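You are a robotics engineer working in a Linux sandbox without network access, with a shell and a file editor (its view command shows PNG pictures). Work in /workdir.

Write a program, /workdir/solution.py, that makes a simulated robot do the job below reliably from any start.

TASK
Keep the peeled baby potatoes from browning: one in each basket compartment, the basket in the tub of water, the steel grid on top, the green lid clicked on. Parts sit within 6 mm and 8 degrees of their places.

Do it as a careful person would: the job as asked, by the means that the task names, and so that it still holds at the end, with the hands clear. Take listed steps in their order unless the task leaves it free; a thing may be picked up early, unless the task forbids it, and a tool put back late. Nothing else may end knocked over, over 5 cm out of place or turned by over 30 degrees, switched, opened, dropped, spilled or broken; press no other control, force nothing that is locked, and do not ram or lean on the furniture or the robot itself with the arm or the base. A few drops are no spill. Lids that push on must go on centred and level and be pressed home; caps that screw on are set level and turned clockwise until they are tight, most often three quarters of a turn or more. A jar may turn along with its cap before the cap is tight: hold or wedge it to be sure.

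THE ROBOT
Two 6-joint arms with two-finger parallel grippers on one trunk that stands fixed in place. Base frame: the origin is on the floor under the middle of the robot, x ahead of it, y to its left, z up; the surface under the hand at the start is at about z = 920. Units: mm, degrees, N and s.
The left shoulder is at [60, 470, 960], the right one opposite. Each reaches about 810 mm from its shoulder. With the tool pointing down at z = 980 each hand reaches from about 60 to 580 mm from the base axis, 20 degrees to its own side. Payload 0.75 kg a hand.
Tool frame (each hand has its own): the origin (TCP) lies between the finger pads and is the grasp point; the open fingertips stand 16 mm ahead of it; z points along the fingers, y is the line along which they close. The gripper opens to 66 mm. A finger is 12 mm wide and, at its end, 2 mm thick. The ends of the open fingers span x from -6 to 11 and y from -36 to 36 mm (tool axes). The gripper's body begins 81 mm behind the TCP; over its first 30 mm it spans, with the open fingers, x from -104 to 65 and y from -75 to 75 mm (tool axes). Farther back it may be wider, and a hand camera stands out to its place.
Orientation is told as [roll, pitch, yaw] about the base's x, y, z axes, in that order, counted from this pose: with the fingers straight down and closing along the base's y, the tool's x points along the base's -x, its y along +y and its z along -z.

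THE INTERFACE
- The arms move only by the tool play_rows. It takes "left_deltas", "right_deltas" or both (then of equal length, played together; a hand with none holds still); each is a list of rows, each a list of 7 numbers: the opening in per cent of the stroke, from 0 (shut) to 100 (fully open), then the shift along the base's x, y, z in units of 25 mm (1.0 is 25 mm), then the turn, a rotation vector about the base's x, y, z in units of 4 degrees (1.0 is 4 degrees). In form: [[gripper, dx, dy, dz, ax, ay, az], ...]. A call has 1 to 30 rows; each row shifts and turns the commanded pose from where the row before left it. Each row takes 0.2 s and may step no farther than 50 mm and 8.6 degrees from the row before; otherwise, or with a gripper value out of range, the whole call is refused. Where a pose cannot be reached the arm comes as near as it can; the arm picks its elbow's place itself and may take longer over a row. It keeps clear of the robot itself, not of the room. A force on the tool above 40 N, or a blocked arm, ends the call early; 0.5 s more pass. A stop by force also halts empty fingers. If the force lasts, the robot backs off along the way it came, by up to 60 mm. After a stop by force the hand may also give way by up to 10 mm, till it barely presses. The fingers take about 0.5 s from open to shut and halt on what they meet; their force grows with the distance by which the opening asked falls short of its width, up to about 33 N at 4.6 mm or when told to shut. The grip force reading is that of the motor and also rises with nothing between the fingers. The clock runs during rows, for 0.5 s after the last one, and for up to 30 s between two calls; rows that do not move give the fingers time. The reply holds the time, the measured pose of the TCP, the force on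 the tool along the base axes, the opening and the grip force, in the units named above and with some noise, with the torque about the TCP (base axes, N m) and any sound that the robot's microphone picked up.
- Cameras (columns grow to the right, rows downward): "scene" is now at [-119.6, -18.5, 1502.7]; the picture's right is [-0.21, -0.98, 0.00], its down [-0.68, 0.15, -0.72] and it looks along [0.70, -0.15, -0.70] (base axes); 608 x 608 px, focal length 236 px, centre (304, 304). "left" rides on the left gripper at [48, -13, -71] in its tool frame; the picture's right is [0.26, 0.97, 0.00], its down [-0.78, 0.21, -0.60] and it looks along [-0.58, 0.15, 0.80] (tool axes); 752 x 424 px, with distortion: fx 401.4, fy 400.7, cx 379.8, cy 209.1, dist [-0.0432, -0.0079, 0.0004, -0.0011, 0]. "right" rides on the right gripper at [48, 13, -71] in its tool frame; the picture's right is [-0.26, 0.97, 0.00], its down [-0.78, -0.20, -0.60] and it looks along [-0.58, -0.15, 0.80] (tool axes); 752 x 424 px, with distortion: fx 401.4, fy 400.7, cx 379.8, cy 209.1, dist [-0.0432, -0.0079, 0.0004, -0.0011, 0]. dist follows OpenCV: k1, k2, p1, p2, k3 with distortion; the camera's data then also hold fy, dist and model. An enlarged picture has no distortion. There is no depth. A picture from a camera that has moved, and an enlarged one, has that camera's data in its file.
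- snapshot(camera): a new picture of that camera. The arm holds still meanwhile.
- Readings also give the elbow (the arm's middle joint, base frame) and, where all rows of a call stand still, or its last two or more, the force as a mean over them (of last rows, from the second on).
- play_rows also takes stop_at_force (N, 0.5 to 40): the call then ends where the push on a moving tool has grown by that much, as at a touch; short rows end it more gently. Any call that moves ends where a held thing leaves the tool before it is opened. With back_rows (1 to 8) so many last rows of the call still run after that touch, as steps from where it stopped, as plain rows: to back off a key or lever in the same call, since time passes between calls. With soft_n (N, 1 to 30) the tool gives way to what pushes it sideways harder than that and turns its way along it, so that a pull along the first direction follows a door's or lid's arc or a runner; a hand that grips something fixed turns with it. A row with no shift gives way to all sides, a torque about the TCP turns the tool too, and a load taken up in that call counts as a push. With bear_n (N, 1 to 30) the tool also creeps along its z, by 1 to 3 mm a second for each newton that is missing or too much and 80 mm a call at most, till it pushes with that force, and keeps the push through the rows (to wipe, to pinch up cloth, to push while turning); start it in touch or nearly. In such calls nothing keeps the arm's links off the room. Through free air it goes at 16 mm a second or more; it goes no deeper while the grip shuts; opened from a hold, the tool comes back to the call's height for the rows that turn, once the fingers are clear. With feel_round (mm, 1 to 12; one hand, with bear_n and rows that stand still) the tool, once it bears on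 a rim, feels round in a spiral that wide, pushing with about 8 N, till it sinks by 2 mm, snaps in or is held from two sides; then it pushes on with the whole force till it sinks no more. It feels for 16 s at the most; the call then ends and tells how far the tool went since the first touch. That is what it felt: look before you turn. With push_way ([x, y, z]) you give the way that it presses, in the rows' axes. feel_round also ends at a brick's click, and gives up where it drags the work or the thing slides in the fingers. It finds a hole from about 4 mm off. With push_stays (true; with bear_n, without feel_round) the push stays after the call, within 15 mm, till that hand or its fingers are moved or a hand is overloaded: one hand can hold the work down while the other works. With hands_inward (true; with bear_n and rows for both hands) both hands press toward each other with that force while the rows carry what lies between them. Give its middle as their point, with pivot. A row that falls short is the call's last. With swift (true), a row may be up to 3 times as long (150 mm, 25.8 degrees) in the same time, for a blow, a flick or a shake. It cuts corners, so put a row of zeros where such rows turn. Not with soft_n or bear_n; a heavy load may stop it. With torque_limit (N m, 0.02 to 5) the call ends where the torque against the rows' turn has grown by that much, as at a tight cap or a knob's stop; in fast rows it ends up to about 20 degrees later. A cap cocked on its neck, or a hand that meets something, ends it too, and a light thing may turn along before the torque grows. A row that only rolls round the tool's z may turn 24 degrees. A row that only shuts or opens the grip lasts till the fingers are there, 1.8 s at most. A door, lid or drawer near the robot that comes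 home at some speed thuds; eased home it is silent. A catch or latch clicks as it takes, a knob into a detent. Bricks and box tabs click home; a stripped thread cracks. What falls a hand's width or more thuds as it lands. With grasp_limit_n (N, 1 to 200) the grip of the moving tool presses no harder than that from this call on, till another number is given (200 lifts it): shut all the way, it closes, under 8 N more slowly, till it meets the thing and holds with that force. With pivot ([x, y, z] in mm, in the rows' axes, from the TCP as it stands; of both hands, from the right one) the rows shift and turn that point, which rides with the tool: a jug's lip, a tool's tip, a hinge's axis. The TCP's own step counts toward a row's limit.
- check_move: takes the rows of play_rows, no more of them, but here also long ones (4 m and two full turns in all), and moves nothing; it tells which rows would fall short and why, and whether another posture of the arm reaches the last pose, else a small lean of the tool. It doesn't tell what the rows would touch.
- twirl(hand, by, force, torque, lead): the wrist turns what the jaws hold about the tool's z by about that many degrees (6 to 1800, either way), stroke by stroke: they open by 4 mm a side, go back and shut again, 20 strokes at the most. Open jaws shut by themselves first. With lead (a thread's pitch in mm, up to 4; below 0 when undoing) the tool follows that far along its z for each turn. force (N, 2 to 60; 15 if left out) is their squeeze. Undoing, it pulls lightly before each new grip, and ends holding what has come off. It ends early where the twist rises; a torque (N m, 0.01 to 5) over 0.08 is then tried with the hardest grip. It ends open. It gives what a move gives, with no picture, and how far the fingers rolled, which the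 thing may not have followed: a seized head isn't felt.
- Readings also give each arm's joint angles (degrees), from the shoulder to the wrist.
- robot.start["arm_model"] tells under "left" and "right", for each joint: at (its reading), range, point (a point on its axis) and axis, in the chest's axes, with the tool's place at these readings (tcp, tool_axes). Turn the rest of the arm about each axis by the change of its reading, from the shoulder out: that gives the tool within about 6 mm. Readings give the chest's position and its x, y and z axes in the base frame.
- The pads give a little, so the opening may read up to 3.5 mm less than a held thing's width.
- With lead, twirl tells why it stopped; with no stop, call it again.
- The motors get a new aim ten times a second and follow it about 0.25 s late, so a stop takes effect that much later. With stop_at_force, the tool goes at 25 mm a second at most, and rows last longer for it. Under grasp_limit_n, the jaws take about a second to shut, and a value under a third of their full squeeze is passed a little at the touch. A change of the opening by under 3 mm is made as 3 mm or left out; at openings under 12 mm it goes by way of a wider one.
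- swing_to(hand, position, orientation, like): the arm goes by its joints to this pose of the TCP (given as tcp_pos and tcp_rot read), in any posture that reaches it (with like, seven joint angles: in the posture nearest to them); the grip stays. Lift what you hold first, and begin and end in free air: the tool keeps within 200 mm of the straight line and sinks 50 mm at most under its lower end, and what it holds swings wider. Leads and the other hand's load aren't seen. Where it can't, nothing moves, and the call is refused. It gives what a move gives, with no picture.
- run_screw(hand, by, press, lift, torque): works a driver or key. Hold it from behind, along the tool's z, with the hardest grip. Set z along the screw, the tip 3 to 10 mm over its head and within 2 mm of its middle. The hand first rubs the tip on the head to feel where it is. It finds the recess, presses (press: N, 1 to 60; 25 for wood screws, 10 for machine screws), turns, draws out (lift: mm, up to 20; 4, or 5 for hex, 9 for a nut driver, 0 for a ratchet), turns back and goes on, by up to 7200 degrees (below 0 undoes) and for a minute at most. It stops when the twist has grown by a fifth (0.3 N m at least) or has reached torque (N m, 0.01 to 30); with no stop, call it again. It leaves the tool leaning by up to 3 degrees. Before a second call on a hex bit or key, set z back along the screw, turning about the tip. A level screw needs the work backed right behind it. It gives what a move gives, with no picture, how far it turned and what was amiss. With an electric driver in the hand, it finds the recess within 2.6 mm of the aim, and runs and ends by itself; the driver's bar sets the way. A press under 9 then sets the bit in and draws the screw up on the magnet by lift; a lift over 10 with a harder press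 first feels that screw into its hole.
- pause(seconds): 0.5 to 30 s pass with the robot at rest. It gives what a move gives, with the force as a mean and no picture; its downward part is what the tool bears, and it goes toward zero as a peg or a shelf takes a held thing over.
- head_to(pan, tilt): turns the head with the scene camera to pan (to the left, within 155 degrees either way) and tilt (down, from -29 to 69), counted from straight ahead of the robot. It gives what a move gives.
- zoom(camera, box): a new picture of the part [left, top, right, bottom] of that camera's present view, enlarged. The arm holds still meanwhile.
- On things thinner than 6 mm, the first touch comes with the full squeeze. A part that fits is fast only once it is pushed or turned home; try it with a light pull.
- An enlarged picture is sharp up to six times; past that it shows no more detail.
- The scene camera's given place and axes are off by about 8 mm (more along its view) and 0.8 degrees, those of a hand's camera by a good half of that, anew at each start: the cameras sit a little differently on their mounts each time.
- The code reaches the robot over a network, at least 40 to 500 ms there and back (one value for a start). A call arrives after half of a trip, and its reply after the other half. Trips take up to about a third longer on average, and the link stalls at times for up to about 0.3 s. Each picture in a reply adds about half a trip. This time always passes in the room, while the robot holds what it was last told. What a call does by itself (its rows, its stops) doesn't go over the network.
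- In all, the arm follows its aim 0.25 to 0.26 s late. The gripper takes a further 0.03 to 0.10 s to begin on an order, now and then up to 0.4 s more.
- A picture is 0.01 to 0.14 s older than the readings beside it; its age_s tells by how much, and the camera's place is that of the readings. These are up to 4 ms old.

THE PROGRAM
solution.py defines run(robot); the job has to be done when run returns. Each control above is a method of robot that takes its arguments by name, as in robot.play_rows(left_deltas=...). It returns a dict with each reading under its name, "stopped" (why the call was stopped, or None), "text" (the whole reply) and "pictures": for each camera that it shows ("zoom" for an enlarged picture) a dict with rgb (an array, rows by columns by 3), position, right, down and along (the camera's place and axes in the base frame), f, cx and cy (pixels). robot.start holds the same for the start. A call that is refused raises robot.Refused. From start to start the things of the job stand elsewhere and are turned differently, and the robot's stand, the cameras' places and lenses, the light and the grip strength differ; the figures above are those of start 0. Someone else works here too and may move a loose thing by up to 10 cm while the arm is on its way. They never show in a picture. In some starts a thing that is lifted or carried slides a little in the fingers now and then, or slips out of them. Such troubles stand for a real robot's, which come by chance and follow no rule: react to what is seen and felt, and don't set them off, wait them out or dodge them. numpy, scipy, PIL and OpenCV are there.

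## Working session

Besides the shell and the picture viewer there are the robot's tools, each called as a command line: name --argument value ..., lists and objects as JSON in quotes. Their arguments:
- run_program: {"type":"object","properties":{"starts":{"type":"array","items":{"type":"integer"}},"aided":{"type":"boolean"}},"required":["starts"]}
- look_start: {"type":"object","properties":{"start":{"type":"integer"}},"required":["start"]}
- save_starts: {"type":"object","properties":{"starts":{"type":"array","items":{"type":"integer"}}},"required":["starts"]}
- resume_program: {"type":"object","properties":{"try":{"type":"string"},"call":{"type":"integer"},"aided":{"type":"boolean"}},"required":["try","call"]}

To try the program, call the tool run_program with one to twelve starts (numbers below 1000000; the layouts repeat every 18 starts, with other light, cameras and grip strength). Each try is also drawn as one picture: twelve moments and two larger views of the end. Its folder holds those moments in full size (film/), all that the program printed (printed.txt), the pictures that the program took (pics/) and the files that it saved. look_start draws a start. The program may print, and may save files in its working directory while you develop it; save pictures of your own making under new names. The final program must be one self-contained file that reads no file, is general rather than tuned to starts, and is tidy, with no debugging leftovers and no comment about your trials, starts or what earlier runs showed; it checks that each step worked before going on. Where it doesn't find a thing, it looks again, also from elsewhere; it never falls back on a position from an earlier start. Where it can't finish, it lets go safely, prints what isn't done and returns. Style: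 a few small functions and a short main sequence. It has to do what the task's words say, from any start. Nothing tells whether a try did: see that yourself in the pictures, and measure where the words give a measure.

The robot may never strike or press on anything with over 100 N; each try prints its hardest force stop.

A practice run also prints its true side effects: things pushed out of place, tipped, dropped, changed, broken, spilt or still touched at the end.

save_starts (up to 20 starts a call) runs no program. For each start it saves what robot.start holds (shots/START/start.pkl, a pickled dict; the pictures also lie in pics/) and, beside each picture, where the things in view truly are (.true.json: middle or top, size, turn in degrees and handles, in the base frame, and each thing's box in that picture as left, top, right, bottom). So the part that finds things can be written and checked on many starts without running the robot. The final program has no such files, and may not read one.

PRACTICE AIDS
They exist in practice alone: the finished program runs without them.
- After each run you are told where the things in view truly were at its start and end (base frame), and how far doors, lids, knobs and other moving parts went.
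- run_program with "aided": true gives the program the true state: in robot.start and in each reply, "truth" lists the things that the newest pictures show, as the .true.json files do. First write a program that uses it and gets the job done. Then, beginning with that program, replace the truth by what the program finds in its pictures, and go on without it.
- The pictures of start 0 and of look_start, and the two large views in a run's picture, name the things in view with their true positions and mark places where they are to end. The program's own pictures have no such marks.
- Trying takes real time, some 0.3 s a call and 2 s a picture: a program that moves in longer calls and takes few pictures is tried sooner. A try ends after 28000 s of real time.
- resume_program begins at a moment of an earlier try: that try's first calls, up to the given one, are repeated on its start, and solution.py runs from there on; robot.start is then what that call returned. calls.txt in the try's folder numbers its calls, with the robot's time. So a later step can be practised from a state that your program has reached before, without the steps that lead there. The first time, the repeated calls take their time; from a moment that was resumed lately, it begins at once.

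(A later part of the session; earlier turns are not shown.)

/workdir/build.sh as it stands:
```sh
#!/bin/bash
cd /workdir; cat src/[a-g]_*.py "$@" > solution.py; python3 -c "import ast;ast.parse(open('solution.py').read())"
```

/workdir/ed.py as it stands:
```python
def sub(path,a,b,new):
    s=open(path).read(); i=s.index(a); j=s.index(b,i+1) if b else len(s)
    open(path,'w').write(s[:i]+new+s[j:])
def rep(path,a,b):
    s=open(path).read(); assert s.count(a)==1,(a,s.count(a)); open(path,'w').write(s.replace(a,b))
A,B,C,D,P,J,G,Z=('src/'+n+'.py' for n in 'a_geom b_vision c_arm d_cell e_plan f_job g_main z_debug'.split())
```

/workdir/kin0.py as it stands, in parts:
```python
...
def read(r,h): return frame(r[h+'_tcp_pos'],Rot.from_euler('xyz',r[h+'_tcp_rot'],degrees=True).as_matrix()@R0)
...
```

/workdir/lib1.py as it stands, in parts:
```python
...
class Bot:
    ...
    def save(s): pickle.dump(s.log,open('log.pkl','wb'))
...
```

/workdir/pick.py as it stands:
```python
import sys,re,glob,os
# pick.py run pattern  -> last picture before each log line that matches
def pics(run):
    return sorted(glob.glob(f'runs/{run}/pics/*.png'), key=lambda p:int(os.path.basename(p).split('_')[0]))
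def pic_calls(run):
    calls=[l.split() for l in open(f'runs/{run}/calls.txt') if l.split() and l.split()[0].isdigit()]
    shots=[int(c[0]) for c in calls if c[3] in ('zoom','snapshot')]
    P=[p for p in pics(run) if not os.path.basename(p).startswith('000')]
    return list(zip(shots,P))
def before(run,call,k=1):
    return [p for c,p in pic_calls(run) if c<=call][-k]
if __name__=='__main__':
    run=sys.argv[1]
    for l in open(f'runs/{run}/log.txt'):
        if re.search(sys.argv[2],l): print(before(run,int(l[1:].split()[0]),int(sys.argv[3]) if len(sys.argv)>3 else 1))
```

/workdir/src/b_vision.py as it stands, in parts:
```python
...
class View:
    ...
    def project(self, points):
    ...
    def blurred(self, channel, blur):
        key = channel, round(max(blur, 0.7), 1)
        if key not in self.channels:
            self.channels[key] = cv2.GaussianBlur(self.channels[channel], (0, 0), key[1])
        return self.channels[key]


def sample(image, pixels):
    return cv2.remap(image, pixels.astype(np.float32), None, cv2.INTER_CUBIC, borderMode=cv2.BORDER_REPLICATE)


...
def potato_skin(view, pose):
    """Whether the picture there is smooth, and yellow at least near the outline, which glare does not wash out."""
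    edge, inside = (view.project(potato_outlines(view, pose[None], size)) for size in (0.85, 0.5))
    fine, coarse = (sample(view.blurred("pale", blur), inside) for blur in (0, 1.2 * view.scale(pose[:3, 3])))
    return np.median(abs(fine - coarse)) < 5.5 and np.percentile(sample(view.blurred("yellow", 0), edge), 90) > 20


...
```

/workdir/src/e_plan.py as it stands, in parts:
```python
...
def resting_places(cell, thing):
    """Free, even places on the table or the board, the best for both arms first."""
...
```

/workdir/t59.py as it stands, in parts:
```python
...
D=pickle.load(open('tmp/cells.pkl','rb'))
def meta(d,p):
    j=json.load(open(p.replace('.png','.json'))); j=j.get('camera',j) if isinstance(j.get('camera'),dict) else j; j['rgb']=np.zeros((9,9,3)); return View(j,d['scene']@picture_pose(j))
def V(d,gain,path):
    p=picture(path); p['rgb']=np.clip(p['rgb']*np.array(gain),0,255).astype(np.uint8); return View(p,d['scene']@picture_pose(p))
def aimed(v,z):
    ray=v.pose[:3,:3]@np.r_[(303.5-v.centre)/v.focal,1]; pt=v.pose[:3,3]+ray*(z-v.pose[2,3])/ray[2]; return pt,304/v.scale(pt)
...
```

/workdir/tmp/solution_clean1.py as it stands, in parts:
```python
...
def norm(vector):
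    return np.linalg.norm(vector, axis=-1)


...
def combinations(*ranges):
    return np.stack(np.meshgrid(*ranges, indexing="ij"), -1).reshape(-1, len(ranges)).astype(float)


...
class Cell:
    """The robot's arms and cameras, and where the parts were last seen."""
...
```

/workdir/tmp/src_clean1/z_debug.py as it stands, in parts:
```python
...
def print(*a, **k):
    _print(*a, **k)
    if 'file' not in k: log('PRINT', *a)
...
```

```bash
cd /workdir && python3 - <<'E'
from ed import *
rep(B,'coarse)) < 5.5','coarse)) < 5')
E
cat > t78.py <<'E'
exec(open('t59.py').read().split("posts=[]")[0])
for run,d in D.items():
    zs=[p for c,p in d['pc'].items() if 'zoom' in p]; tub=d['parts']['tub'][:3,3]
    places = tub + combinations(range(-85, 70, 5), range(60, 300, 10), (0,))
    sel=[p for p in zs if norm(aimed(meta(d,p),920)[0]-places.mean(0))<12 and abs(aimed(meta(d,p),920)[1]-230)<8]
    if not sel: continue
    v=V(d,1,sel[-1]); b=2*sample(v.blurred('steel',2),v.project(places[None]))[0]
    far=norm((places-tub)[:,:2])>140; h=np.histogram(b[far],[0,40,55,70,84,100,120,150,256])[0]
    print(run[9:].ljust(7),len(sel),h)
E
python3 t78.py
```

```text
198     1 [206  48  18  10  19  20  11 176]
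199     2 [230  27   8  10   6  18  17 192]
200     1 [186  42  28  26  19  26  16 165]
202     1 [ 87 150  39  14  21  22  20 155]
204     1 [255  23  23  16  11   8   5 167]
209     1 [ 88 150  43  20  28  17  23 139]
210     2 [ 23 126  85  20  15  24  39 176]
213     2 [192  57  22  12  19  20  21 165]
215     1 [245  15  10  12  19  11  13 183]
10020   2 [129 104  21  11  23  19  17 184]
12023   1 [161  81  13  10  14  14  21 194]
2007    1 [200  51  17  18  21  17  28 156]
4009    1 [177 104  23  26  18  15  21 124]
6010    2 [113  49  31  35  33  53  66 128]
7024    1 [ 68 165  48  14  15  18  24 156]
8011    2 [143 114  14  12  10  12  17 186]
9017    1 [176  70  13  11  16  13  14 195]
108001  2 [170  87  16  13   5  16  14 187]
130027  1 [286  25  17  12  17  23   8 120]
42012   1 [233  42   9  13  20  16  17 158]
53016   1 [249  25  20  14  15   9   9 167]
64019   1 [198  78  22  16  17  21  16 140]
75021   2 [ 83 129  36  22  18  13  33 174]
86026   1 [ 39 161  67  24  15  12  24 166]
97032   2 [175  50  22  17  29  28   4 183]
```

```bash
cd /workdir && cat > t79.py <<'E'
exec(open('t59.py').read().split("posts=[]")[0])
for run,d in D.items():
    zs=[p for c,p in d['pc'].items() if 'zoom' in p]; tub=d['parts']['tub'][:3,3]
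    places = tub + combinations(range(-85, 70, 5), range(60, 300, 10), (0,))
    sel=[p for p in zs if norm(aimed(meta(d,p),920)[0]-places.mean(0))<12 and abs(aimed(meta(d,p),920)[1]-230)<8]
    if not sel: continue
    cell=Cell(R); cell.parts=dict(d['parts']); out=[]
    for g in (1,0.7,1.3,1.5):
        v=V(d,g,sel[-1]); cell.zoom=lambda *a:v; r=resting_places(cell,'basket'); out.append(f"{len(r)} {(r[0]-tub).round().astype(int) if r else ''}".ljust(20))
    print(run[9:].ljust(7),*out)
E
python3 t79.py
```

```text
198     3 [-85 190   8]      3 [-80 190   8]      3 [-85 190   8]      3 [-85 190   8]     
199     3 [-80 240   8]      3 [-75 240   8]      3 [-80 240   8]      3 [-80 240   8]     
200     3 [-85 150   8]      3 [-85 150   8]      3 [-85 150   8]      3 [-85 150   8]     
202     3 [-85 150   8]      3 [-85 150   8]      3 [-85 150   8]      3 [-85 150   8]     
204     3 [-85 230   8]      3 [-80 230   8]      3 [-85 230   8]      3 [-85 230   8]     
209     3 [-85 240   8]      3 [-85 240   8]      3 [-85 240   8]      3 [-85 240   8]     
210     3 [-85 150   8]      3 [-85 150   8]      3 [-85 150   8]      3 [-85 150   8]     
213     3 [-85 150   8]      3 [-80 150   8]      3 [-85 150   8]      3 [-85 150   8]     
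215     3 [-70 150   8]      3 [-70 150   8]      3 [-75 150   8]      3 [-75 150   8]     
10020   3 [-80 150   8]      3 [-80 150   8]      3 [-85 150   8]      3 [-85 150   8]     
12023   3 [-70 150   8]      3 [-70 150   8]      3 [-75 150   8]      3 [-75 150   8]     
2007    3 [-85 150   8]      3 [-85 150   8]      3 [-85 150   8]      3 [-85 150   8]     
4009    3 [-85 170   8]      3 [-85 170   8]      3 [-85 170   8]      3 [-85 170   8]     
6010    3 [-85 150   8]      3 [-85 150   8]      3 [-85 150   8]      3 [-85 150   8]     
7024    3 [-85 150   8]      3 [-85 150   8]      3 [-85 150   8]      3 [-85 150   8]     
8011    3 [-80 230   8]      3 [-80 230   8]      3 [-85 230   8]      3 [-85 230   8]     
9017    3 [-70 150   8]      3 [-70 150   8]      3 [-75 150   8]      3 [-75 150   8]     
108001  3 [-85 250   8]      3 [-80 250   8]      3 [-85 250   8]      3 [-85 250   8]     
130027  3 [-85 170   8]      3 [-85 170   8]      3 [-85 170   8]      3 [-85 170   8]     
42012   3 [-85 180   8]      3 [-85 180   8]      3 [-85 180   8]      3 [-85 180   8]     
53016   3 [-85 240   8]      3 [-80 240   8]      3 [-85 240   8]      3 [-85 240   8]     
64019   3 [-85 250   8]      3 [-85 250   8]      3 [-85 250   8]      3 [-85 250   8]     
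75021   3 [-85 150   8]      3 [-85 150   8]      3 [-85 150   8]      3 [-85 150   8]     
86026   3 [-85 150   8]      3 [-85 150   8]      3 [-85 150   8]      3 [-85 150   8]     
97032   3 [-80 150   8]      3 [-80 150   8]      3 [-80 150   8]      3 [-80 150   8]     
```

```bash
cd /workdir && ./build.sh && python3 lint.py
```

```text
long band_offsets 24
unused def run
1319 lines
```

run_program --starts '[75021]'

```text
start 75021: the program ran to its end; ended at 685 s after 476 calls; force stops 0; side effects: none; picture: runs/022_start75021/film.png
truly, at the start (base frame, mm): soaking basket middle [455.0, 215.0, 963.0], turned -90.0 degrees; baby potato middle [343.0, 264.0, 945.0], turned 0.0 degrees; baby potato middle [321.0, 168.0, 945.0], turned 7.0 degrees; baby potato middle [277.0, 82.0, 940.0], turned -138.0 degrees; baby potato middle [345.0, -12.0, 945.0], turned -107.0 degrees; steel sinker grid middle [455.0, 42.0, 934.0], turned -90.0 degrees; soaking tub lid middle [395.0, -396.0, 938.0], turned 92.0 degrees; glass soaking tub middle [395.0, -140.0, 970.0], turned -90.0 degrees; narrow prep board middle [322.0, 130.0, 924.0], turned -90.0 degrees; measuring jug middle [630.0, 0.0, 992.0], turned -90.0 degrees; sponge middle [620.0, 220.0, 936.0]
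truly, at the end (base frame, mm): steel sinker grid middle [397.0, -139.0, 990.0], turned -91.0 degrees; soaking tub lid middle [395.0, -140.0, 1031.0], turned 92.0 degrees; cloth drawer middle [459.0, -400.0, 781.0], slid to 0.0 (shut 0.0, open 350.0); glass soaking tub middle [395.0, -140.0, 970.0], turned -90.0 degrees; narrow prep board middle [322.0, 130.0, 924.0], turned -90.0 degrees
truly, parts that move: cloth drawer slides from 0 (shut) to 350 (open) mm: 0 at the start, 0 to 0 on the way, 0 at the end
Done: the potatoes are under water, under the grid and the lid.
```

save_starts --starts '[300,301,302,303,304,305,306,307,308,309,310,311,312,313,314,315,316,317,318,319]'

```text
shots/300: start.pkl, pics/000_scene.true.json, pics/000_right.true.json, pics/000_left.true.json
shots/301: start.pkl, pics/000_scene.true.json, pics/000_right.true.json, pics/000_left.true.json
shots/302: start.pkl, pics/000_scene.true.json, pics/000_right.true.json, pics/000_left.true.json
shots/303: start.pkl, pics/000_scene.true.json, pics/000_right.true.json, pics/000_left.true.json
shots/304: start.pkl, pics/000_scene.true.json, pics/000_right.true.json, pics/000_left.true.json
shots/305: start.pkl, pics/000_scene.true.json, pics/000_right.true.json, pics/000_left.true.json
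shots/306: start.pkl, pics/000_scene.true.json, pics/000_right.true.json, pics/000_left.true.json
shots/307: start.pkl, pics/000_scene.true.json, pics/000_right.true.json, pics/000_left.true.json
shots/308: start.pkl, pics/000_scene.true.json, pics/000_right.true.json, pics/000_left.true.json
shots/309: start.pkl, pics/000_scene.true.json, pics/000_right.true.json, pics/000_left.true.json
shots/310: start.pkl, pics/000_scene.true.json, pics/000_right.true.json, pics/000_left.true.json
shots/311: start.pkl, pics/000_scene.true.json, pics/000_right.true.json, pics/000_left.true.json
shots/312: start.pkl, pics/000_scene.true.json, pics/000_right.true.json, pics/000_left.true.json
shots/313: start.pkl, pics/000_scene.true.json, pics/000_right.true.json, pics/000_left.true.json
shots/314: start.pkl, pics/000_scene.true.json, pics/000_right.true.json, pics/000_left.true.json
shots/315: start.pkl, pics/000_scene.true.json, pics/000_right.true.json, pics/000_left.true.json
shots/316: start.pkl, pics/000_scene.true.json, pics/000_right.true.json, pics/000_left.true.json
shots/317: start.pkl, pics/000_scene.true.json, pics/000_right.true.json, pics/000_left.true.json
shots/318: start.pkl, pics/000_scene.true.json, pics/000_right.true.json, pics/000_left.true.json
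shots/319: start.pkl, pics/000_scene.true.json, pics/000_right.true.json, pics/000_left.true.json
```

save_starts --starts '[320,321,322,323,324,325,326,327,328,329,330,331,332,333,334,335,336,337,338,339]'

```text
shots/320: start.pkl, pics/000_scene.true.json, pics/000_right.true.json, pics/000_left.true.json
shots/321: start.pkl, pics/000_scene.true.json, pics/000_right.true.json, pics/000_left.true.json
shots/322: start.pkl, pics/000_scene.true.json, pics/000_right.true.json, pics/000_left.true.json
shots/323: start.pkl, pics/000_scene.true.json, pics/000_right.true.json, pics/000_left.true.json
shots/324: start.pkl, pics/000_scene.true.json, pics/000_right.true.json, pics/000_left.true.json
shots/325: start.pkl, pics/000_scene.true.json, pics/000_right.true.json, pics/000_left.true.json
shots/326: start.pkl, pics/000_scene.true.json, pics/000_right.true.json, pics/000_left.true.json
shots/327: start.pkl, pics/000_scene.true.json, pics/000_right.true.json, pics/000_left.true.json
shots/328: start.pkl, pics/000_scene.true.json, pics/000_right.true.json, pics/000_left.true.json
shots/329: start.pkl, pics/000_scene.true.json, pics/000_right.true.json, pics/000_left.true.json
shots/330: start.pkl, pics/000_scene.true.json, pics/000_right.true.json, pics/000_left.true.json
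shots/331: start.pkl, pics/000_scene.true.json, pics/000_right.true.json, pics/000_left.true.json
shots/332: start.pkl, pics/000_scene.true.json, pics/000_right.true.json, pics/000_left.true.json
shots/333: start.pkl, pics/000_scene.true.json, pics/000_right.true.json, pics/000_left.true.json
shots/334: start.pkl, pics/000_scene.true.json, pics/000_right.true.json, pics/000_left.true.json
shots/335: start.pkl, pics/000_scene.true.json, pics/000_right.true.json, pics/000_left.true.json
shots/336: start.pkl, pics/000_scene.true.json, pics/000_right.true.json, pics/000_left.true.json
shots/337: start.pkl, pics/000_scene.true.json, pics/000_right.true.json, pics/000_left.true.json
shots/338: start.pkl, pics/000_scene.true.json, pics/000_right.true.json, pics/000_left.true.json
shots/339: start.pkl, pics/000_scene.true.json, pics/000_right.true.json, pics/000_left.true.json
```

save_starts --starts '[340,341,342,343,344,345,346,347,348,349,350,351,352,353,354,355,356,357,358,359]'

```text
shots/340: start.pkl, pics/000_scene.true.json, pics/000_right.true.json, pics/000_left.true.json
shots/341: start.pkl, pics/000_scene.true.json, pics/000_right.true.json, pics/000_left.true.json
shots/342: start.pkl, pics/000_scene.true.json, pics/000_right.true.json, pics/000_left.true.json
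shots/343: start.pkl, pics/000_scene.true.json, pics/000_right.true.json, pics/000_left.true.json
shots/344: start.pkl, pics/000_scene.true.json, pics/000_right.true.json, pics/000_left.true.json
shots/345: start.pkl, pics/000_scene.true.json, pics/000_right.true.json, pics/000_left.true.json
shots/346: start.pkl, pics/000_scene.true.json, pics/000_right.true.json, pics/000_left.true.json
shots/347: start.pkl, pics/000_scene.true.json, pics/000_right.true.json, pics/000_left.true.json
shots/348: start.pkl, pics/000_scene.true.json, pics/000_right.true.json, pics/000_left.true.json
shots/349: start.pkl, pics/000_scene.true.json, pics/000_right.true.json, pics/000_left.true.json
shots/350: start.pkl, pics/000_scene.true.json, pics/000_right.true.json, pics/000_left.true.json
shots/351: start.pkl, pics/000_scene.true.json, pics/000_right.true.json, pics/000_left.true.json
shots/352: start.pkl, pics/000_scene.true.json, pics/000_right.true.json, pics/000_left.true.json
shots/353: start.pkl, pics/000_scene.true.json, pics/000_right.true.json, pics/000_left.true.json
shots/354: start.pkl, pics/000_scene.true.json, pics/000_right.true.json, pics/000_left.true.json
shots/355: start.pkl, pics/000_scene.true.json, pics/000_right.true.json, pics/000_left.true.json
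shots/356: start.pkl, pics/000_scene.true.json, pics/000_right.true.json, pics/000_left.true.json
shots/357: start.pkl, pics/000_scene.true.json, pics/000_right.true.json, pics/000_left.true.json
shots/358: start.pkl, pics/000_scene.true.json, pics/000_right.true.json, pics/000_left.true.json
shots/359: start.pkl, pics/000_scene.true.json, pics/000_right.true.json, pics/000_left.true.json
```

```bash
cd /workdir && cat > t80.py <<'E'
import glob,numpy as np,json
from PIL import Image,ImageDraw
M=Image.new('RGB',(1280,12*85))
for k,n in enumerate(range(300,360)):
    im=Image.open(f'shots/{n}/pics/000_scene.png').convert('RGB').crop((110,205,426,310)).resize((256,85),Image.LANCZOS); ImageDraw.Draw(im).text((2,0),f'{n} L{n%18}',fill='cyan'); M.paste(im,(k%5*256,k//5*85))
M.save('tmp/m.png')
E
python3 t80.py
```

```text
(no output)
```

View /workdir/tmp/m.png

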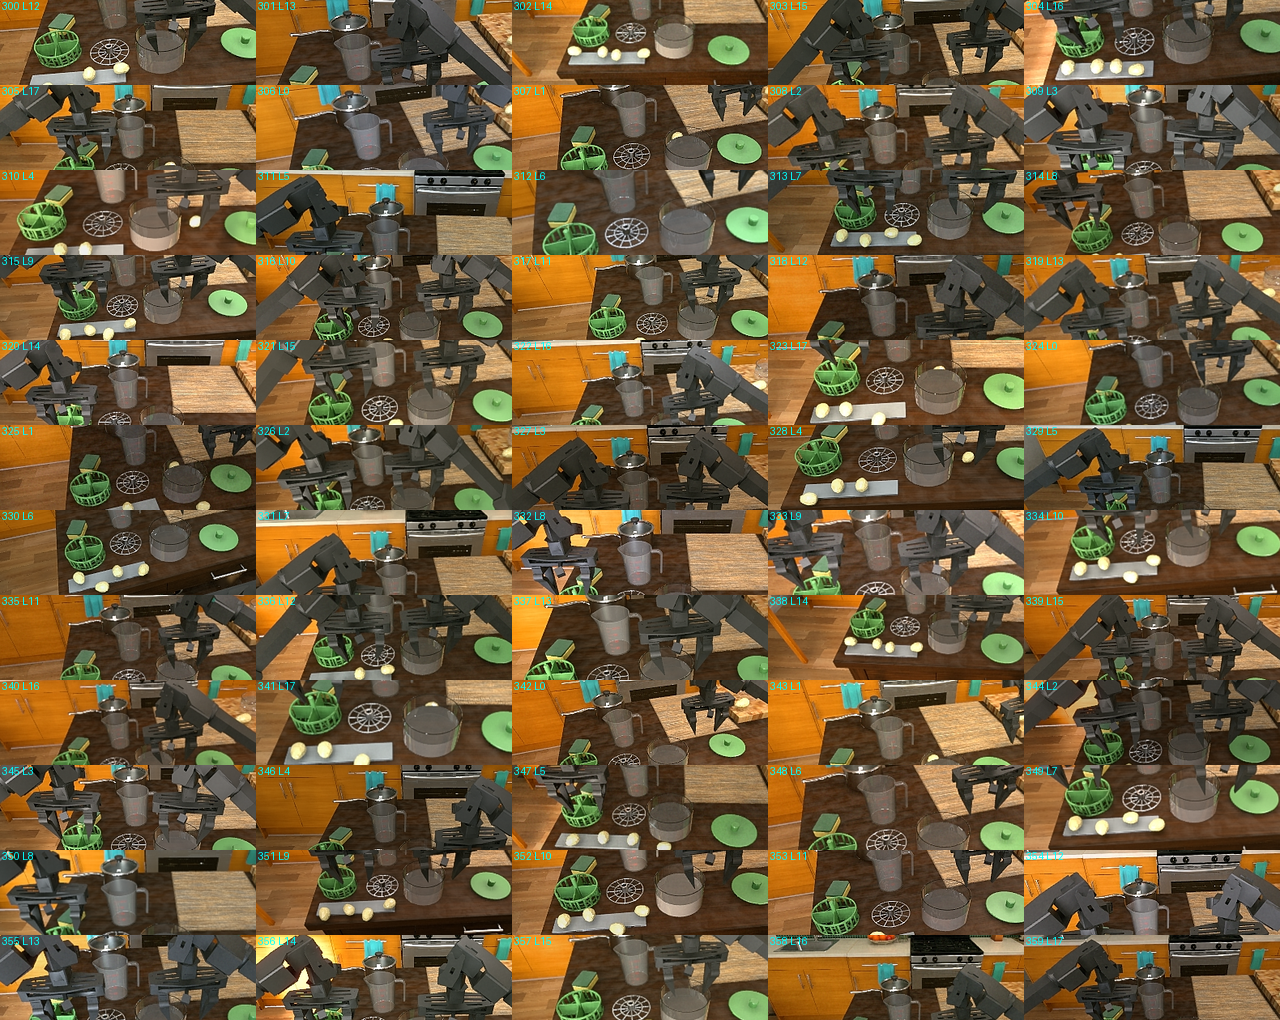

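run_program --starts '[333,332,320,322,323,354,356,325,329,344,312,341]'

```text
start 333: the program ran to its end; ended at 717 s after 483 calls; force stops 0; side effects: none; picture: runs/026_start333/film.png
truly, at the start (base frame, mm): soaking basket middle [497.0, 265.0, 963.0], turned -88.0 degrees; baby potato middle [332.0, 291.0, 941.0], turned -14.0 degrees; baby potato middle [347.0, 202.0, 945.0], turned -146.0 degrees; baby potato middle [323.0, 133.0, 938.0], turned -27.0 degrees; baby potato middle [366.0, 50.0, 945.0], turned -53.0 degrees; steel sinker grid middle [496.0, 82.0, 934.0], turned -91.0 degrees; soaking tub lid middle [462.0, -385.0, 938.0], turned -39.0 degrees; narrow prep board middle [372.0, 180.0, 924.0], turned -90.0 degrees; glass soaking tub middle [445.0, -90.0, 970.0], turned -90.0 degrees; measuring jug middle [680.0, 50.0, 992.0], turned -90.0 degrees; sponge middle [670.0, 270.0, 936.0]
truly, at the end (base frame, mm): steel sinker grid middle [445.0, -90.0, 990.0], turned -77.0 degrees; soaking tub lid middle [445.0, -90.0, 1031.0], turned -38.0 degrees; narrow prep board middle [370.0, 170.0, 924.0], turned -90.0 degrees
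truly, parts that move: cloth drawer slides from 0 (shut) to 350 (open) mm: 0 at the start, 0 to 0 on the way, 0 at the end
Done: the potatoes are under water, under the grid and the lid.

start 332: the program ran to its end; ended at 594 s after 387 calls; force stops 0; side effects: none; picture: runs/026_start332/film.png
truly, at the start (base frame, mm): soaking basket middle [455.0, 315.0, 963.0], turned -90.0 degrees; baby potato middle [318.0, 340.0, 945.0], turned -4.0 degrees; baby potato middle [325.0, 281.0, 945.0], turned -13.0 degrees; baby potato middle [323.0, 190.0, 945.0], turned -178.0 degrees; baby potato middle [281.0, 122.0, 939.0], turned -105.0 degrees; steel sinker grid middle [480.0, 137.0, 934.0], turned -91.0 degrees; soaking tub lid middle [421.0, -309.0, 938.0], turned -105.0 degrees; narrow prep board middle [322.0, 228.0, 924.0], turned -88.0 degrees; glass soaking tub middle [395.0, -40.0, 970.0], turned -90.0 degrees; measuring jug middle [630.0, 100.0, 992.0], turned -90.0 degrees; sponge middle [620.0, 320.0, 936.0]; cloth drawer middle [459.0, -300.0, 781.0], slid to 0.0 (shut 0.0, open 350.0); peeled potato middle [690.0, -581.0, 982.0], turned -71.0 degrees
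truly, at the end (base frame, mm): steel sinker grid middle [397.0, -45.0, 990.0], turned -93.0 degrees; soaking tub lid middle [395.0, -40.0, 1031.0], turned -105.0 degrees; narrow prep board middle [322.0, 228.0, 924.0], turned -88.0 degrees; peeled potato middle [690.0, -581.0, 982.0], turned -71.0 degrees; sponge middle [620.0, 320.0, 936.0]
truly, parts that move: cloth drawer slides from 0 (shut) to 350 (open) mm: 0 at the start, 0 to 0 on the way, 0 at the end
Done: the potatoes are under water, under the grid and the lid.

start 320: the program ran to its end; ended at 585 s after 424 calls; force stops 0; side effects: none; picture: runs/026_start320/film.png
truly, at the start (base frame, mm): soaking basket middle [567.0, 322.0, 963.0], turned -89.0 degrees; baby potato middle [445.0, 364.0, 945.0], turned 82.0 degrees; baby potato middle [440.0, 249.0, 945.0], turned -176.0 degrees; baby potato middle [422.0, 192.0, 945.0], turned 180.0 degrees; baby potato middle [428.0, 85.0, 945.0], turned -72.0 degrees; steel sinker grid middle [585.0, 154.0, 934.0], turned -91.0 degrees; soaking tub lid middle [461.0, -268.0, 938.0], turned -135.0 degrees; narrow prep board middle [422.0, 230.0, 924.0], turned -90.0 degrees; glass soaking tub middle [495.0, -40.0, 970.0], turned -90.0 degrees
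truly, at the end (base frame, mm): steel sinker grid middle [493.0, -40.0, 990.0], turned -66.0 degrees; soaking tub lid middle [494.0, -39.0, 1031.0], turned -134.0 degrees; narrow prep board middle [422.0, 230.0, 924.0], turned -90.0 degrees
truly, parts that move: cloth drawer slides from 0 (shut) to 350 (open) mm: 0 at the start, 0 to 0 on the way, 0 at the end
Starting the step anew: the left arm stopped: stopped in row 4 (left hand): the held thing left the tool; the commanded pose is now the measured one.
Starting the step anew: the grid is not where it was.
Done: the potatoes are under water, under the grid and the lid.

start 322: the program ran to its end; ended at 729 s after 438 calls; force stops 0; side effects: none; picture: runs/026_start322/film.png
truly, at the start (base frame, mm): soaking basket middle [514.0, 272.0, 963.0], turned -93.0 degrees; baby potato middle [380.0, 292.0, 945.0], turned -10.0 degrees; baby potato middle [374.0, 202.0, 945.0], turned -18.0 degrees; baby potato middle [370.0, 142.0, 945.0], turned 176.0 degrees; baby potato middle [346.0, 81.0, 945.0], turned -83.0 degrees; steel sinker grid middle [499.0, 91.0, 934.0], turned -91.0 degrees; soaking tub lid middle [464.0, -370.0, 938.0], turned 57.0 degrees; glass soaking tub middle [445.0, -90.0, 970.0], turned -90.0 degrees; narrow prep board middle [372.0, 180.0, 924.0], turned -94.0 degrees
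truly, at the end (base frame, mm): steel sinker grid middle [447.0, -90.0, 990.0], turned -75.0 degrees; soaking tub lid middle [445.0, -90.0, 1031.0], turned 57.0 degrees; narrow prep board middle [372.0, 180.0, 924.0], turned -94.0 degrees; cloth drawer middle [509.0, -350.0, 781.0], slid to 0.0 (shut 0.0, open 350.0)
truly, parts that move: cloth drawer slides from 0 (shut) to 350 (open) mm: 0 at the start, 0 to 0 on the way, 0 at the end
Done: the potatoes are under water, under the grid and the lid.

start 323: the program ran to its end; ended at 746 s after 450 calls; force stops 0; side effects: none; picture: runs/026_start323/film.png
truly, at the start (base frame, mm): soaking basket middle [471.0, 319.0, 963.0], turned -90.0 degrees; baby potato middle [314.0, 331.0, 945.0], turned -1.0 degrees; baby potato middle [320.0, 257.0, 945.0], turned 12.0 degrees; baby potato middle [282.0, 151.0, 938.0], turned -35.0 degrees; steel sinker grid middle [477.0, 154.0, 934.0], turned -87.0 degrees; soaking tub lid middle [421.0, -284.0, 938.0], turned -58.0 degrees; narrow prep board middle [324.0, 220.0, 924.0], turned -85.0 degrees; glass soaking tub middle [395.0, -40.0, 970.0], turned -90.0 degrees; measuring jug middle [630.0, 100.0, 992.0], turned -90.0 degrees; sponge middle [620.0, 320.0, 936.0]; peeled potato middle [690.0, -581.0, 982.0], turned -71.0 degrees; cloth drawer middle [459.0, -300.0, 781.0], slid to 0.0 (shut 0.0, open 350.0)
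truly, at the end (base frame, mm): steel sinker grid middle [397.0, -39.0, 990.0], turned -94.0 degrees; soaking tub lid middle [394.0, -40.0, 1031.0], turned -58.0 degrees; narrow prep board middle [322.0, 213.0, 924.0], turned -85.0 degrees; peeled potato middle [690.0, -581.0, 982.0], turned -71.0 degrees; sponge middle [620.0, 320.0, 936.0]
truly, parts that move: cloth drawer slides from 0 (shut) to 350 (open) mm: 0 at the start, 0 to 0 on the way, 0 at the end
Done: the potatoes are under water, under the grid and the lid.

start 354: the program ran to its end; ended at 724 s after 505 calls; force stops 0; side effects: none; picture: runs/026_start354/film.png
truly, at the start (base frame, mm): soaking basket middle [562.0, 258.0, 963.0], turned -85.0 degrees; baby potato middle [377.0, 270.0, 939.0], turned -54.0 degrees; baby potato middle [369.0, 201.0, 936.0], turned 104.0 degrees; baby potato middle [426.0, 143.0, 945.0], turned 179.0 degrees; baby potato middle [437.0, 43.0, 945.0], turned 91.0 degrees; steel sinker grid middle [550.0, 85.0, 934.0], turned -88.0 degrees; soaking tub lid middle [531.0, -403.0, 938.0], turned -171.0 degrees; narrow prep board middle [426.0, 181.0, 924.0], turned -91.0 degrees; glass soaking tub middle [495.0, -90.0, 970.0], turned -90.0 degrees
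truly, at the end (base frame, mm): steel sinker grid middle [497.0, -90.0, 990.0], turned -105.0 degrees; soaking tub lid middle [495.0, -90.0, 1031.0], turned -171.0 degrees; narrow prep board middle [426.0, 181.0, 924.0], turned -91.0 degrees
truly, parts that move: cloth drawer slides from 0 (shut) to 350 (open) mm: 0 at the start, 0 to 0 on the way, 0 at the end
Starting the step anew: the right arm stopped: stopped in row 4 (right hand): the held thing left the tool; the commanded pose is now the measured one.
Done: the potatoes are under water, under the grid and the lid.

start 356: the program ran to its end; ended at 724 s after 413 calls; force stops 0; side effects: none; picture: runs/026_start356/film.png
truly, at the start (base frame, mm): soaking basket middle [567.0, 322.0, 963.0], turned -89.0 degrees; baby potato middle [445.0, 364.0, 945.0], turned 82.0 degrees; baby potato middle [441.0, 249.0, 945.0], turned -176.0 degrees; baby potato middle [422.0, 192.0, 945.0], turned 180.0 degrees; baby potato middle [428.0, 84.0, 945.0], turned -72.0 degrees; steel sinker grid middle [585.0, 154.0, 934.0], turned -91.0 degrees; soaking tub lid middle [461.0, -268.0, 938.0], turned -135.0 degrees; narrow prep board middle [422.0, 230.0, 924.0], turned -90.0 degrees; glass soaking tub middle [495.0, -40.0, 970.0], turned -90.0 degrees
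truly, at the end (base frame, mm): steel sinker grid middle [497.0, -41.0, 990.0], turned -68.0 degrees; soaking tub lid middle [495.0, -40.0, 1032.0], turned -131.0 degrees; narrow prep board middle [422.0, 230.0, 924.0], turned -90.0 degrees
truly, parts that move: cloth drawer slides from 0 (shut) to 350 (open) mm: 0 at the start, 0 to 0 on the way, 0 at the end
Starting the step anew: the left arm stopped: stopped in row 4 (left hand): the held thing left the tool; the commanded pose is now the measured one.
Done: the potatoes are under water, under the grid and the lid.

start 325: the program ran to its end; ended at 870 s after 465 calls; force stops 0; side effects: none; picture: runs/026_start325/film.png
truly, at the start (base frame, mm): soaking basket middle [455.0, 115.0, 963.0], turned -90.0 degrees; baby potato middle [297.0, 148.0, 945.0], turned -96.0 degrees; baby potato middle [278.0, -283.0, 936.0], turned -90.0 degrees; baby potato middle [326.0, -13.0, 945.0], turned -175.0 degrees; steel sinker grid middle [478.0, -50.0, 934.0], turned -95.0 degrees; soaking tub lid middle [406.0, -460.0, 938.0], turned -106.0 degrees; glass soaking tub middle [395.0, -240.0, 970.0], turned -90.0 degrees; narrow prep board middle [322.0, 25.0, 924.0], turned -85.0 degrees; measuring jug middle [630.0, -100.0, 992.0], turned -90.0 degrees
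truly, at the end (base frame, mm): soaking basket middle [398.0, -243.0, 969.0], turned -90.0 degrees; baby potato middle [434.0, -216.0, 946.0], turned -142.0 degrees; baby potato middle [371.0, -271.0, 946.0], turned -114.0 degrees; baby potato middle [435.0, -269.0, 947.0], turned 90.0 degrees; baby potato middle [374.0, -208.0, 946.0], turned 112.0 degrees; steel sinker grid middle [398.0, -243.0, 990.0], turned -95.0 degrees; soaking tub lid middle [395.0, -240.0, 1031.0], turned -106.0 degrees; glass soaking tub middle [395.0, -240.0, 970.0], turned -90.0 degrees; cloth drawer middle [459.0, -500.0, 781.0], slid to 0.0 (shut 0.0, open 350.0)
truly, parts that move: cloth drawer slides from 0 (shut) to 350 (open) mm: 0 at the start, 0 to 0 on the way, 0 at the end
Done: the potatoes are under water, under the grid and the lid.

start 329: the program ran to its end; ended at 557 s after 375 calls; force stops 0; side effects: none; picture: runs/026_start329/film.png
truly, at the start (base frame, mm): soaking basket middle [507.0, 364.0, 963.0], turned -96.0 degrees; baby potato middle [362.0, 247.0, 945.0], turned 0.0 degrees; baby potato middle [349.0, 353.0, 945.0], turned -29.0 degrees; baby potato middle [332.0, 27.0, 936.0], turned -88.0 degrees; baby potato middle [358.0, 140.0, 945.0], turned -19.0 degrees; steel sinker grid middle [513.0, 181.0, 934.0], turned 91.0 degrees; soaking tub lid middle [431.0, -234.0, 938.0], turned 139.0 degrees; narrow prep board middle [361.0, 268.0, 924.0], turned -91.0 degrees; glass soaking tub middle [445.0, 10.0, 970.0], turned -90.0 degrees; measuring jug middle [680.0, 150.0, 992.0], turned -90.0 degrees
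truly, at the end (base frame, mm): steel sinker grid middle [444.0, 9.0, 990.0], turned 91.0 degrees; soaking tub lid middle [445.0, 10.0, 1031.0], turned 138.0 degrees; narrow prep board middle [361.0, 268.0, 924.0], turned -91.0 degrees
truly, parts that move: cloth drawer slides from 0 (shut) to 350 (open) mm: 0 at the start, 0 to 0 on the way, 0 at the end
Done: the potatoes are under water, under the grid and the lid.

start 344: the program ran to its end; ended at 664 s after 449 calls; force stops 0; side effects: none; picture: runs/026_start344/film.png
truly, at the start (base frame, mm): soaking basket middle [496.0, 252.0, 963.0], turned 94.0 degrees; baby potato middle [372.0, 292.0, 945.0], turned -6.0 degrees; baby potato middle [321.0, 228.0, 936.0], turned 50.0 degrees; baby potato middle [372.0, 142.0, 945.0], turned 180.0 degrees; baby potato middle [347.0, 45.0, 945.0], turned 113.0 degrees; steel sinker grid middle [490.0, 87.0, 934.0], turned -87.0 degrees; soaking tub lid middle [465.0, -354.0, 938.0], turned 35.0 degrees; narrow prep board middle [372.0, 180.0, 924.0], turned -90.0 degrees; glass soaking tub middle [445.0, -90.0, 970.0], turned -90.0 degrees
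truly, at the end (base frame, mm): steel sinker grid middle [445.0, -92.0, 990.0], turned -71.0 degrees; soaking tub lid middle [445.0, -90.0, 1032.0], turned 37.0 degrees; narrow prep board middle [365.0, 188.0, 924.0], turned -90.0 degrees
truly, parts that move: cloth drawer slides from 0 (shut) to 350 (open) mm: 0 at the start, 0 to 0 on the way, 0 at the end
Starting the step anew: the lid is not where it was.
Done: the potatoes are under water, under the grid and the lid.

start 312: the program ran to its end; ended at 805 s after 477 calls; force stops 0; side effects: none; picture: runs/026_start312/film.png
truly, at the start (base frame, mm): soaking basket middle [454.0, 96.0, 963.0], turned -90.0 degrees; baby potato middle [333.0, 134.0, 945.0], turned 14.0 degrees; baby potato middle [275.0, 61.0, 937.0], turned -109.0 degrees; baby potato middle [322.0, -8.0, 945.0], turned 180.0 degrees; baby potato middle [297.0, -101.0, 945.0], turned -43.0 degrees; steel sinker grid middle [483.0, -72.0, 934.0], turned -89.0 degrees; soaking tub lid middle [384.0, -469.0, 938.0], turned -79.0 degrees; glass soaking tub middle [395.0, -240.0, 970.0], turned -90.0 degrees; narrow prep board middle [322.0, 30.0, 924.0], turned -90.0 degrees; measuring jug middle [630.0, -100.0, 992.0], turned -90.0 degrees
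truly, at the end (base frame, mm): soaking basket middle [397.0, -241.0, 969.0], turned -90.0 degrees; baby potato middle [429.0, -214.0, 946.0], turned 46.0 degrees; baby potato middle [423.0, -278.0, 946.0], turned 127.0 degrees; baby potato middle [370.0, -215.0, 947.0], turned -45.0 degrees; baby potato middle [360.0, -266.0, 946.0], turned 39.0 degrees; steel sinker grid middle [398.0, -241.0, 990.0], turned -90.0 degrees; soaking tub lid middle [395.0, -240.0, 1031.0], turned -79.0 degrees; glass soaking tub middle [395.0, -240.0, 970.0], turned -90.0 degrees; cloth drawer middle [459.0, -500.0, 781.0], slid to 0.0 (shut 0.0, open 350.0)
truly, parts that move: cloth drawer slides from 0 (shut) to 350 (open) mm: 0 at the start, 0 to 0 on the way, 0 at the end
Starting the step anew: the basket is not where it was.
Done: the potatoes are under water, under the grid and the lid.

start 341: the program ran to its end; ended at 714 s after 436 calls; force stops 0; side effects: none; picture: runs/026_start341/film.png
truly, at the start (base frame, mm): soaking basket middle [471.0, 319.0, 963.0], turned -90.0 degrees; baby potato middle [314.0, 331.0, 945.0], turned -1.0 degrees; baby potato middle [320.0, 257.0, 945.0], turned 12.0 degrees; baby potato middle [515.0, -47.0, 936.0], turned 111.0 degrees; baby potato middle [282.0, 151.0, 938.0], turned -35.0 degrees; steel sinker grid middle [477.0, 154.0, 934.0], turned -87.0 degrees; soaking tub lid middle [421.0, -284.0, 938.0], turned -58.0 degrees; narrow prep board middle [324.0, 220.0, 924.0], turned -85.0 degrees; glass soaking tub middle [395.0, -40.0, 970.0], turned -90.0 degrees; measuring jug middle [630.0, 100.0, 992.0], turned -90.0 degrees; sponge middle [620.0, 320.0, 936.0]; peeled potato middle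 [690.0, -581.0, 982.0], turned -71.0 degrees; cloth drawer middle [459.0, -300.0, 781.0], slid to 0.0 (shut 0.0, open 350.0)
truly, at the end (base frame, mm): steel sinker grid middle [393.0, -40.0, 990.0], turned -88.0 degrees; soaking tub lid middle [393.0, -39.0, 1031.0], turned -58.0 degrees; narrow prep board middle [324.0, 220.0, 924.0], turned -85.0 degrees; peeled potato middle [690.0, -581.0, 982.0], turned -71.0 degrees
truly, parts that move: cloth drawer slides from 0 (shut) to 350 (open) mm: 0 at the start, 0 to 0 on the way, 0 at the end
Done: the potatoes are under water, under the grid and the lid.
```

```bash
cd /workdir && python3 check.py tmp/x.png runs/026_*; for n in 344 312 320; do echo $n; ls runs/026_start$n/pics/*.png | xargs -n1 basename | sed 's/.png//;s/_zoom/z/' | tr '\n' ' '; echo; done
```

```text
344
000_left 000_right 000_scene 007z 008z 009z 010z 011z 013z 016_left 019_left 021_left 024_left 027_left 029_left 032z 033z 034z 037_right 039_right 042_right 046_right 049_right 055_right 059z 060z 061z 062z 063z 064z 065z 067z 071_left 086z 105z 106z 107z 108z 112_left 128z 147z 148z 149z 150z 152_left 167z 186z 187z 188z 189z 191_left 208z 227z 228z 229z 230z 231z 232z 233z 234z 236_left 263z 279z 280z 281z 282z 283z 286_right 309z 312z 320z 345z 346z 347z 348z 349z 351_left 373z 374z 400z 401z 402z 403z 406_right 416z 417z 418z 419z 420z 422_right 444z 447z 456z 473z 495z 
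312
000_left 000_right 000_scene 005z 006z 007z 008z 009z 011z 014_left 017_left 020_left 022_left 025_left 028_left 032z 033z 034z 037_right 040_right 043_right 047_right 050_right 056_right 060z 061z 062z 063z 064z 065z 067z 068z 072_left 087z 119z 120z 121z 122z 123z 124z 125z 129_left 142z 161z 162z 163z 164z 168_left 181z 201z 202z 203z 204z 206_left 220z 239z 240z 241z 242z 245_left 258z 277z 278z 279z 280z 282z 283z 284z 285z 287_left 311z 319z 333z 334z 335z 336z 337z 339_right 365z 367z 400z 401z 402z 403z 404z 406_right 428z 432z 452z 453z 454z 455z 458_right 482z 486z 505z 527z 
320
000_left 000_right 000_scene 005z 006z 007z 008z 009z 010z 014_left 017_left 019_left 022_left 024_left 027_left 030z 031z 034_right 036_right 039_right 043_right 046_right 052_right 056z 057z 058z 059z 060z 061z 062z 063z 066_left 080z 099z 100z 101z 102z 107_left 122z 140z 141z 142z 143z 147_left 160z 179z 180z 181z 182z 184_left 197z 216z 217z 218z 219z 220z 221z 222z 224_left 247z 248z 249z 250z 251z 253_left 283z 284z 312z 313z 314z 315z 316z 319_left 330z 331z 332z 333z 334z 335z 338_left 361z 365z 370z 391z 392z 393z 394z 396_right 420z 421z 444z 468z 
```

View /workdir/tmp/x.png

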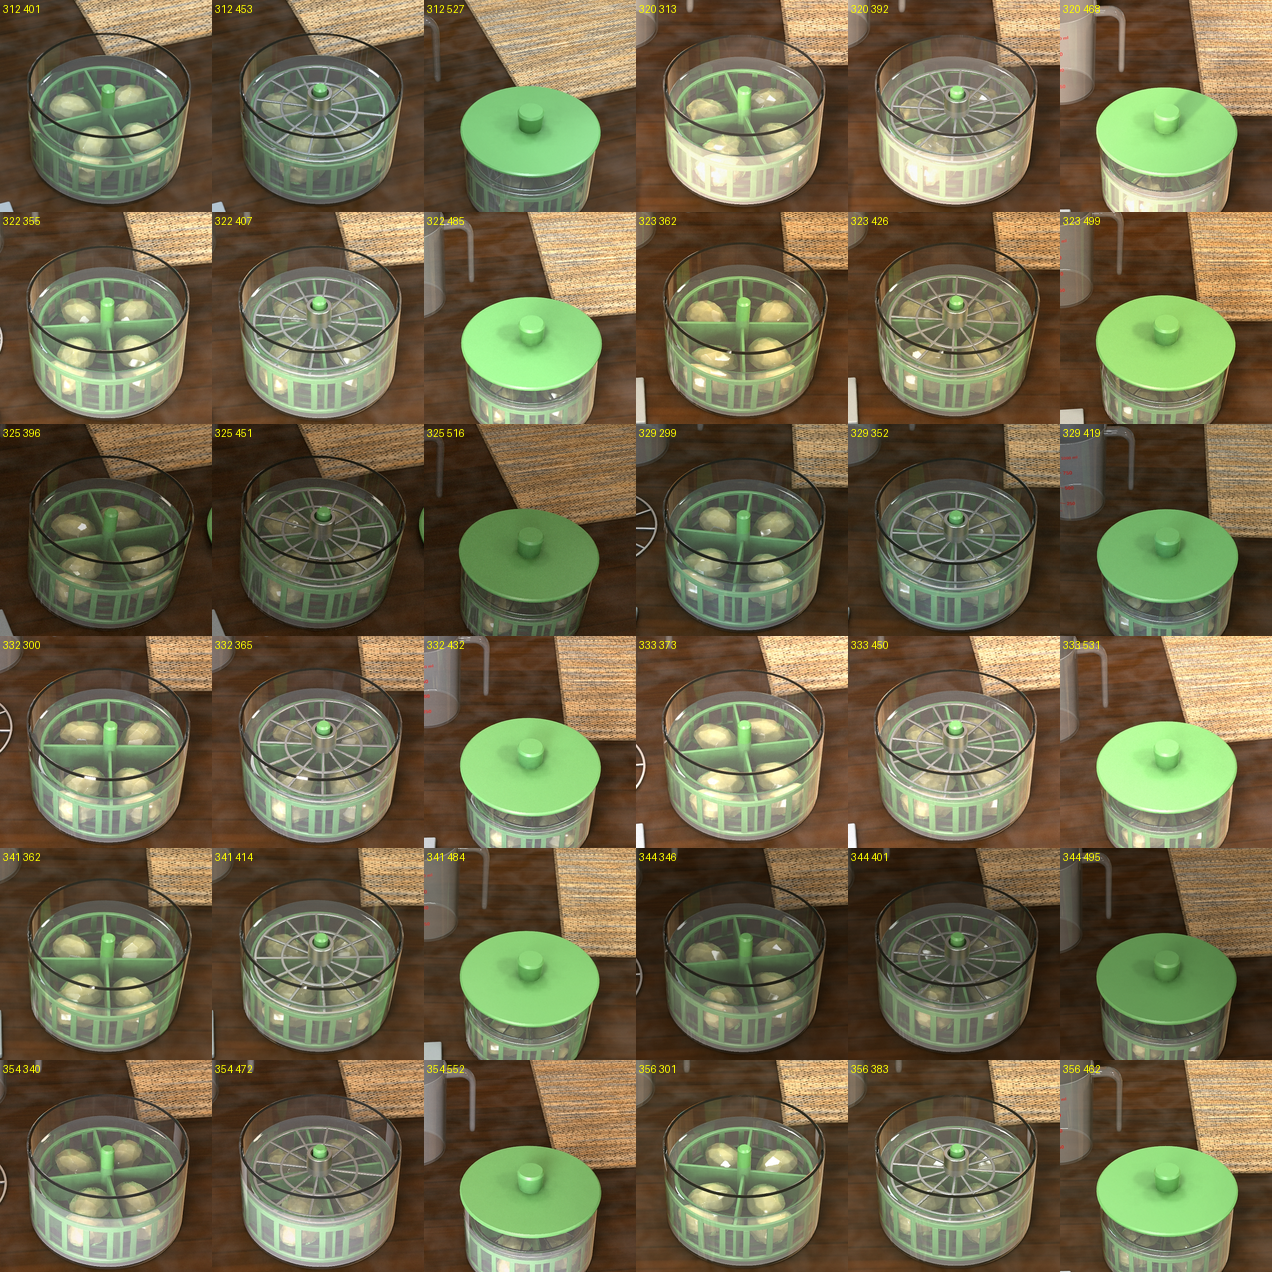

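```bash
cd /workdir && python3 -c "
from PIL import Image,ImageDraw
M=Image.new('RGB',(1280,768))
for r,(n,ps) in enumerate({344:['403_zoom','406_right','416_zoom','419_zoom'],312:['067_zoom','068_zoom','087_zoom','119_zoom'],320:['316_zoom','319_left','332_zoom','335_zoom']}.items()):
  for k,p in enumerate(ps):
    im=Image.open(f'runs/026_start{n}/pics/{p}.png'); im.thumbnail((320,256)); ImageDraw.Draw(im).text((3,3),f'{n} {p}',fill='yellow'); M.paste(im,(320*k,256*r))
M.save('tmp/m.png')"
```

```text
(no output)
```

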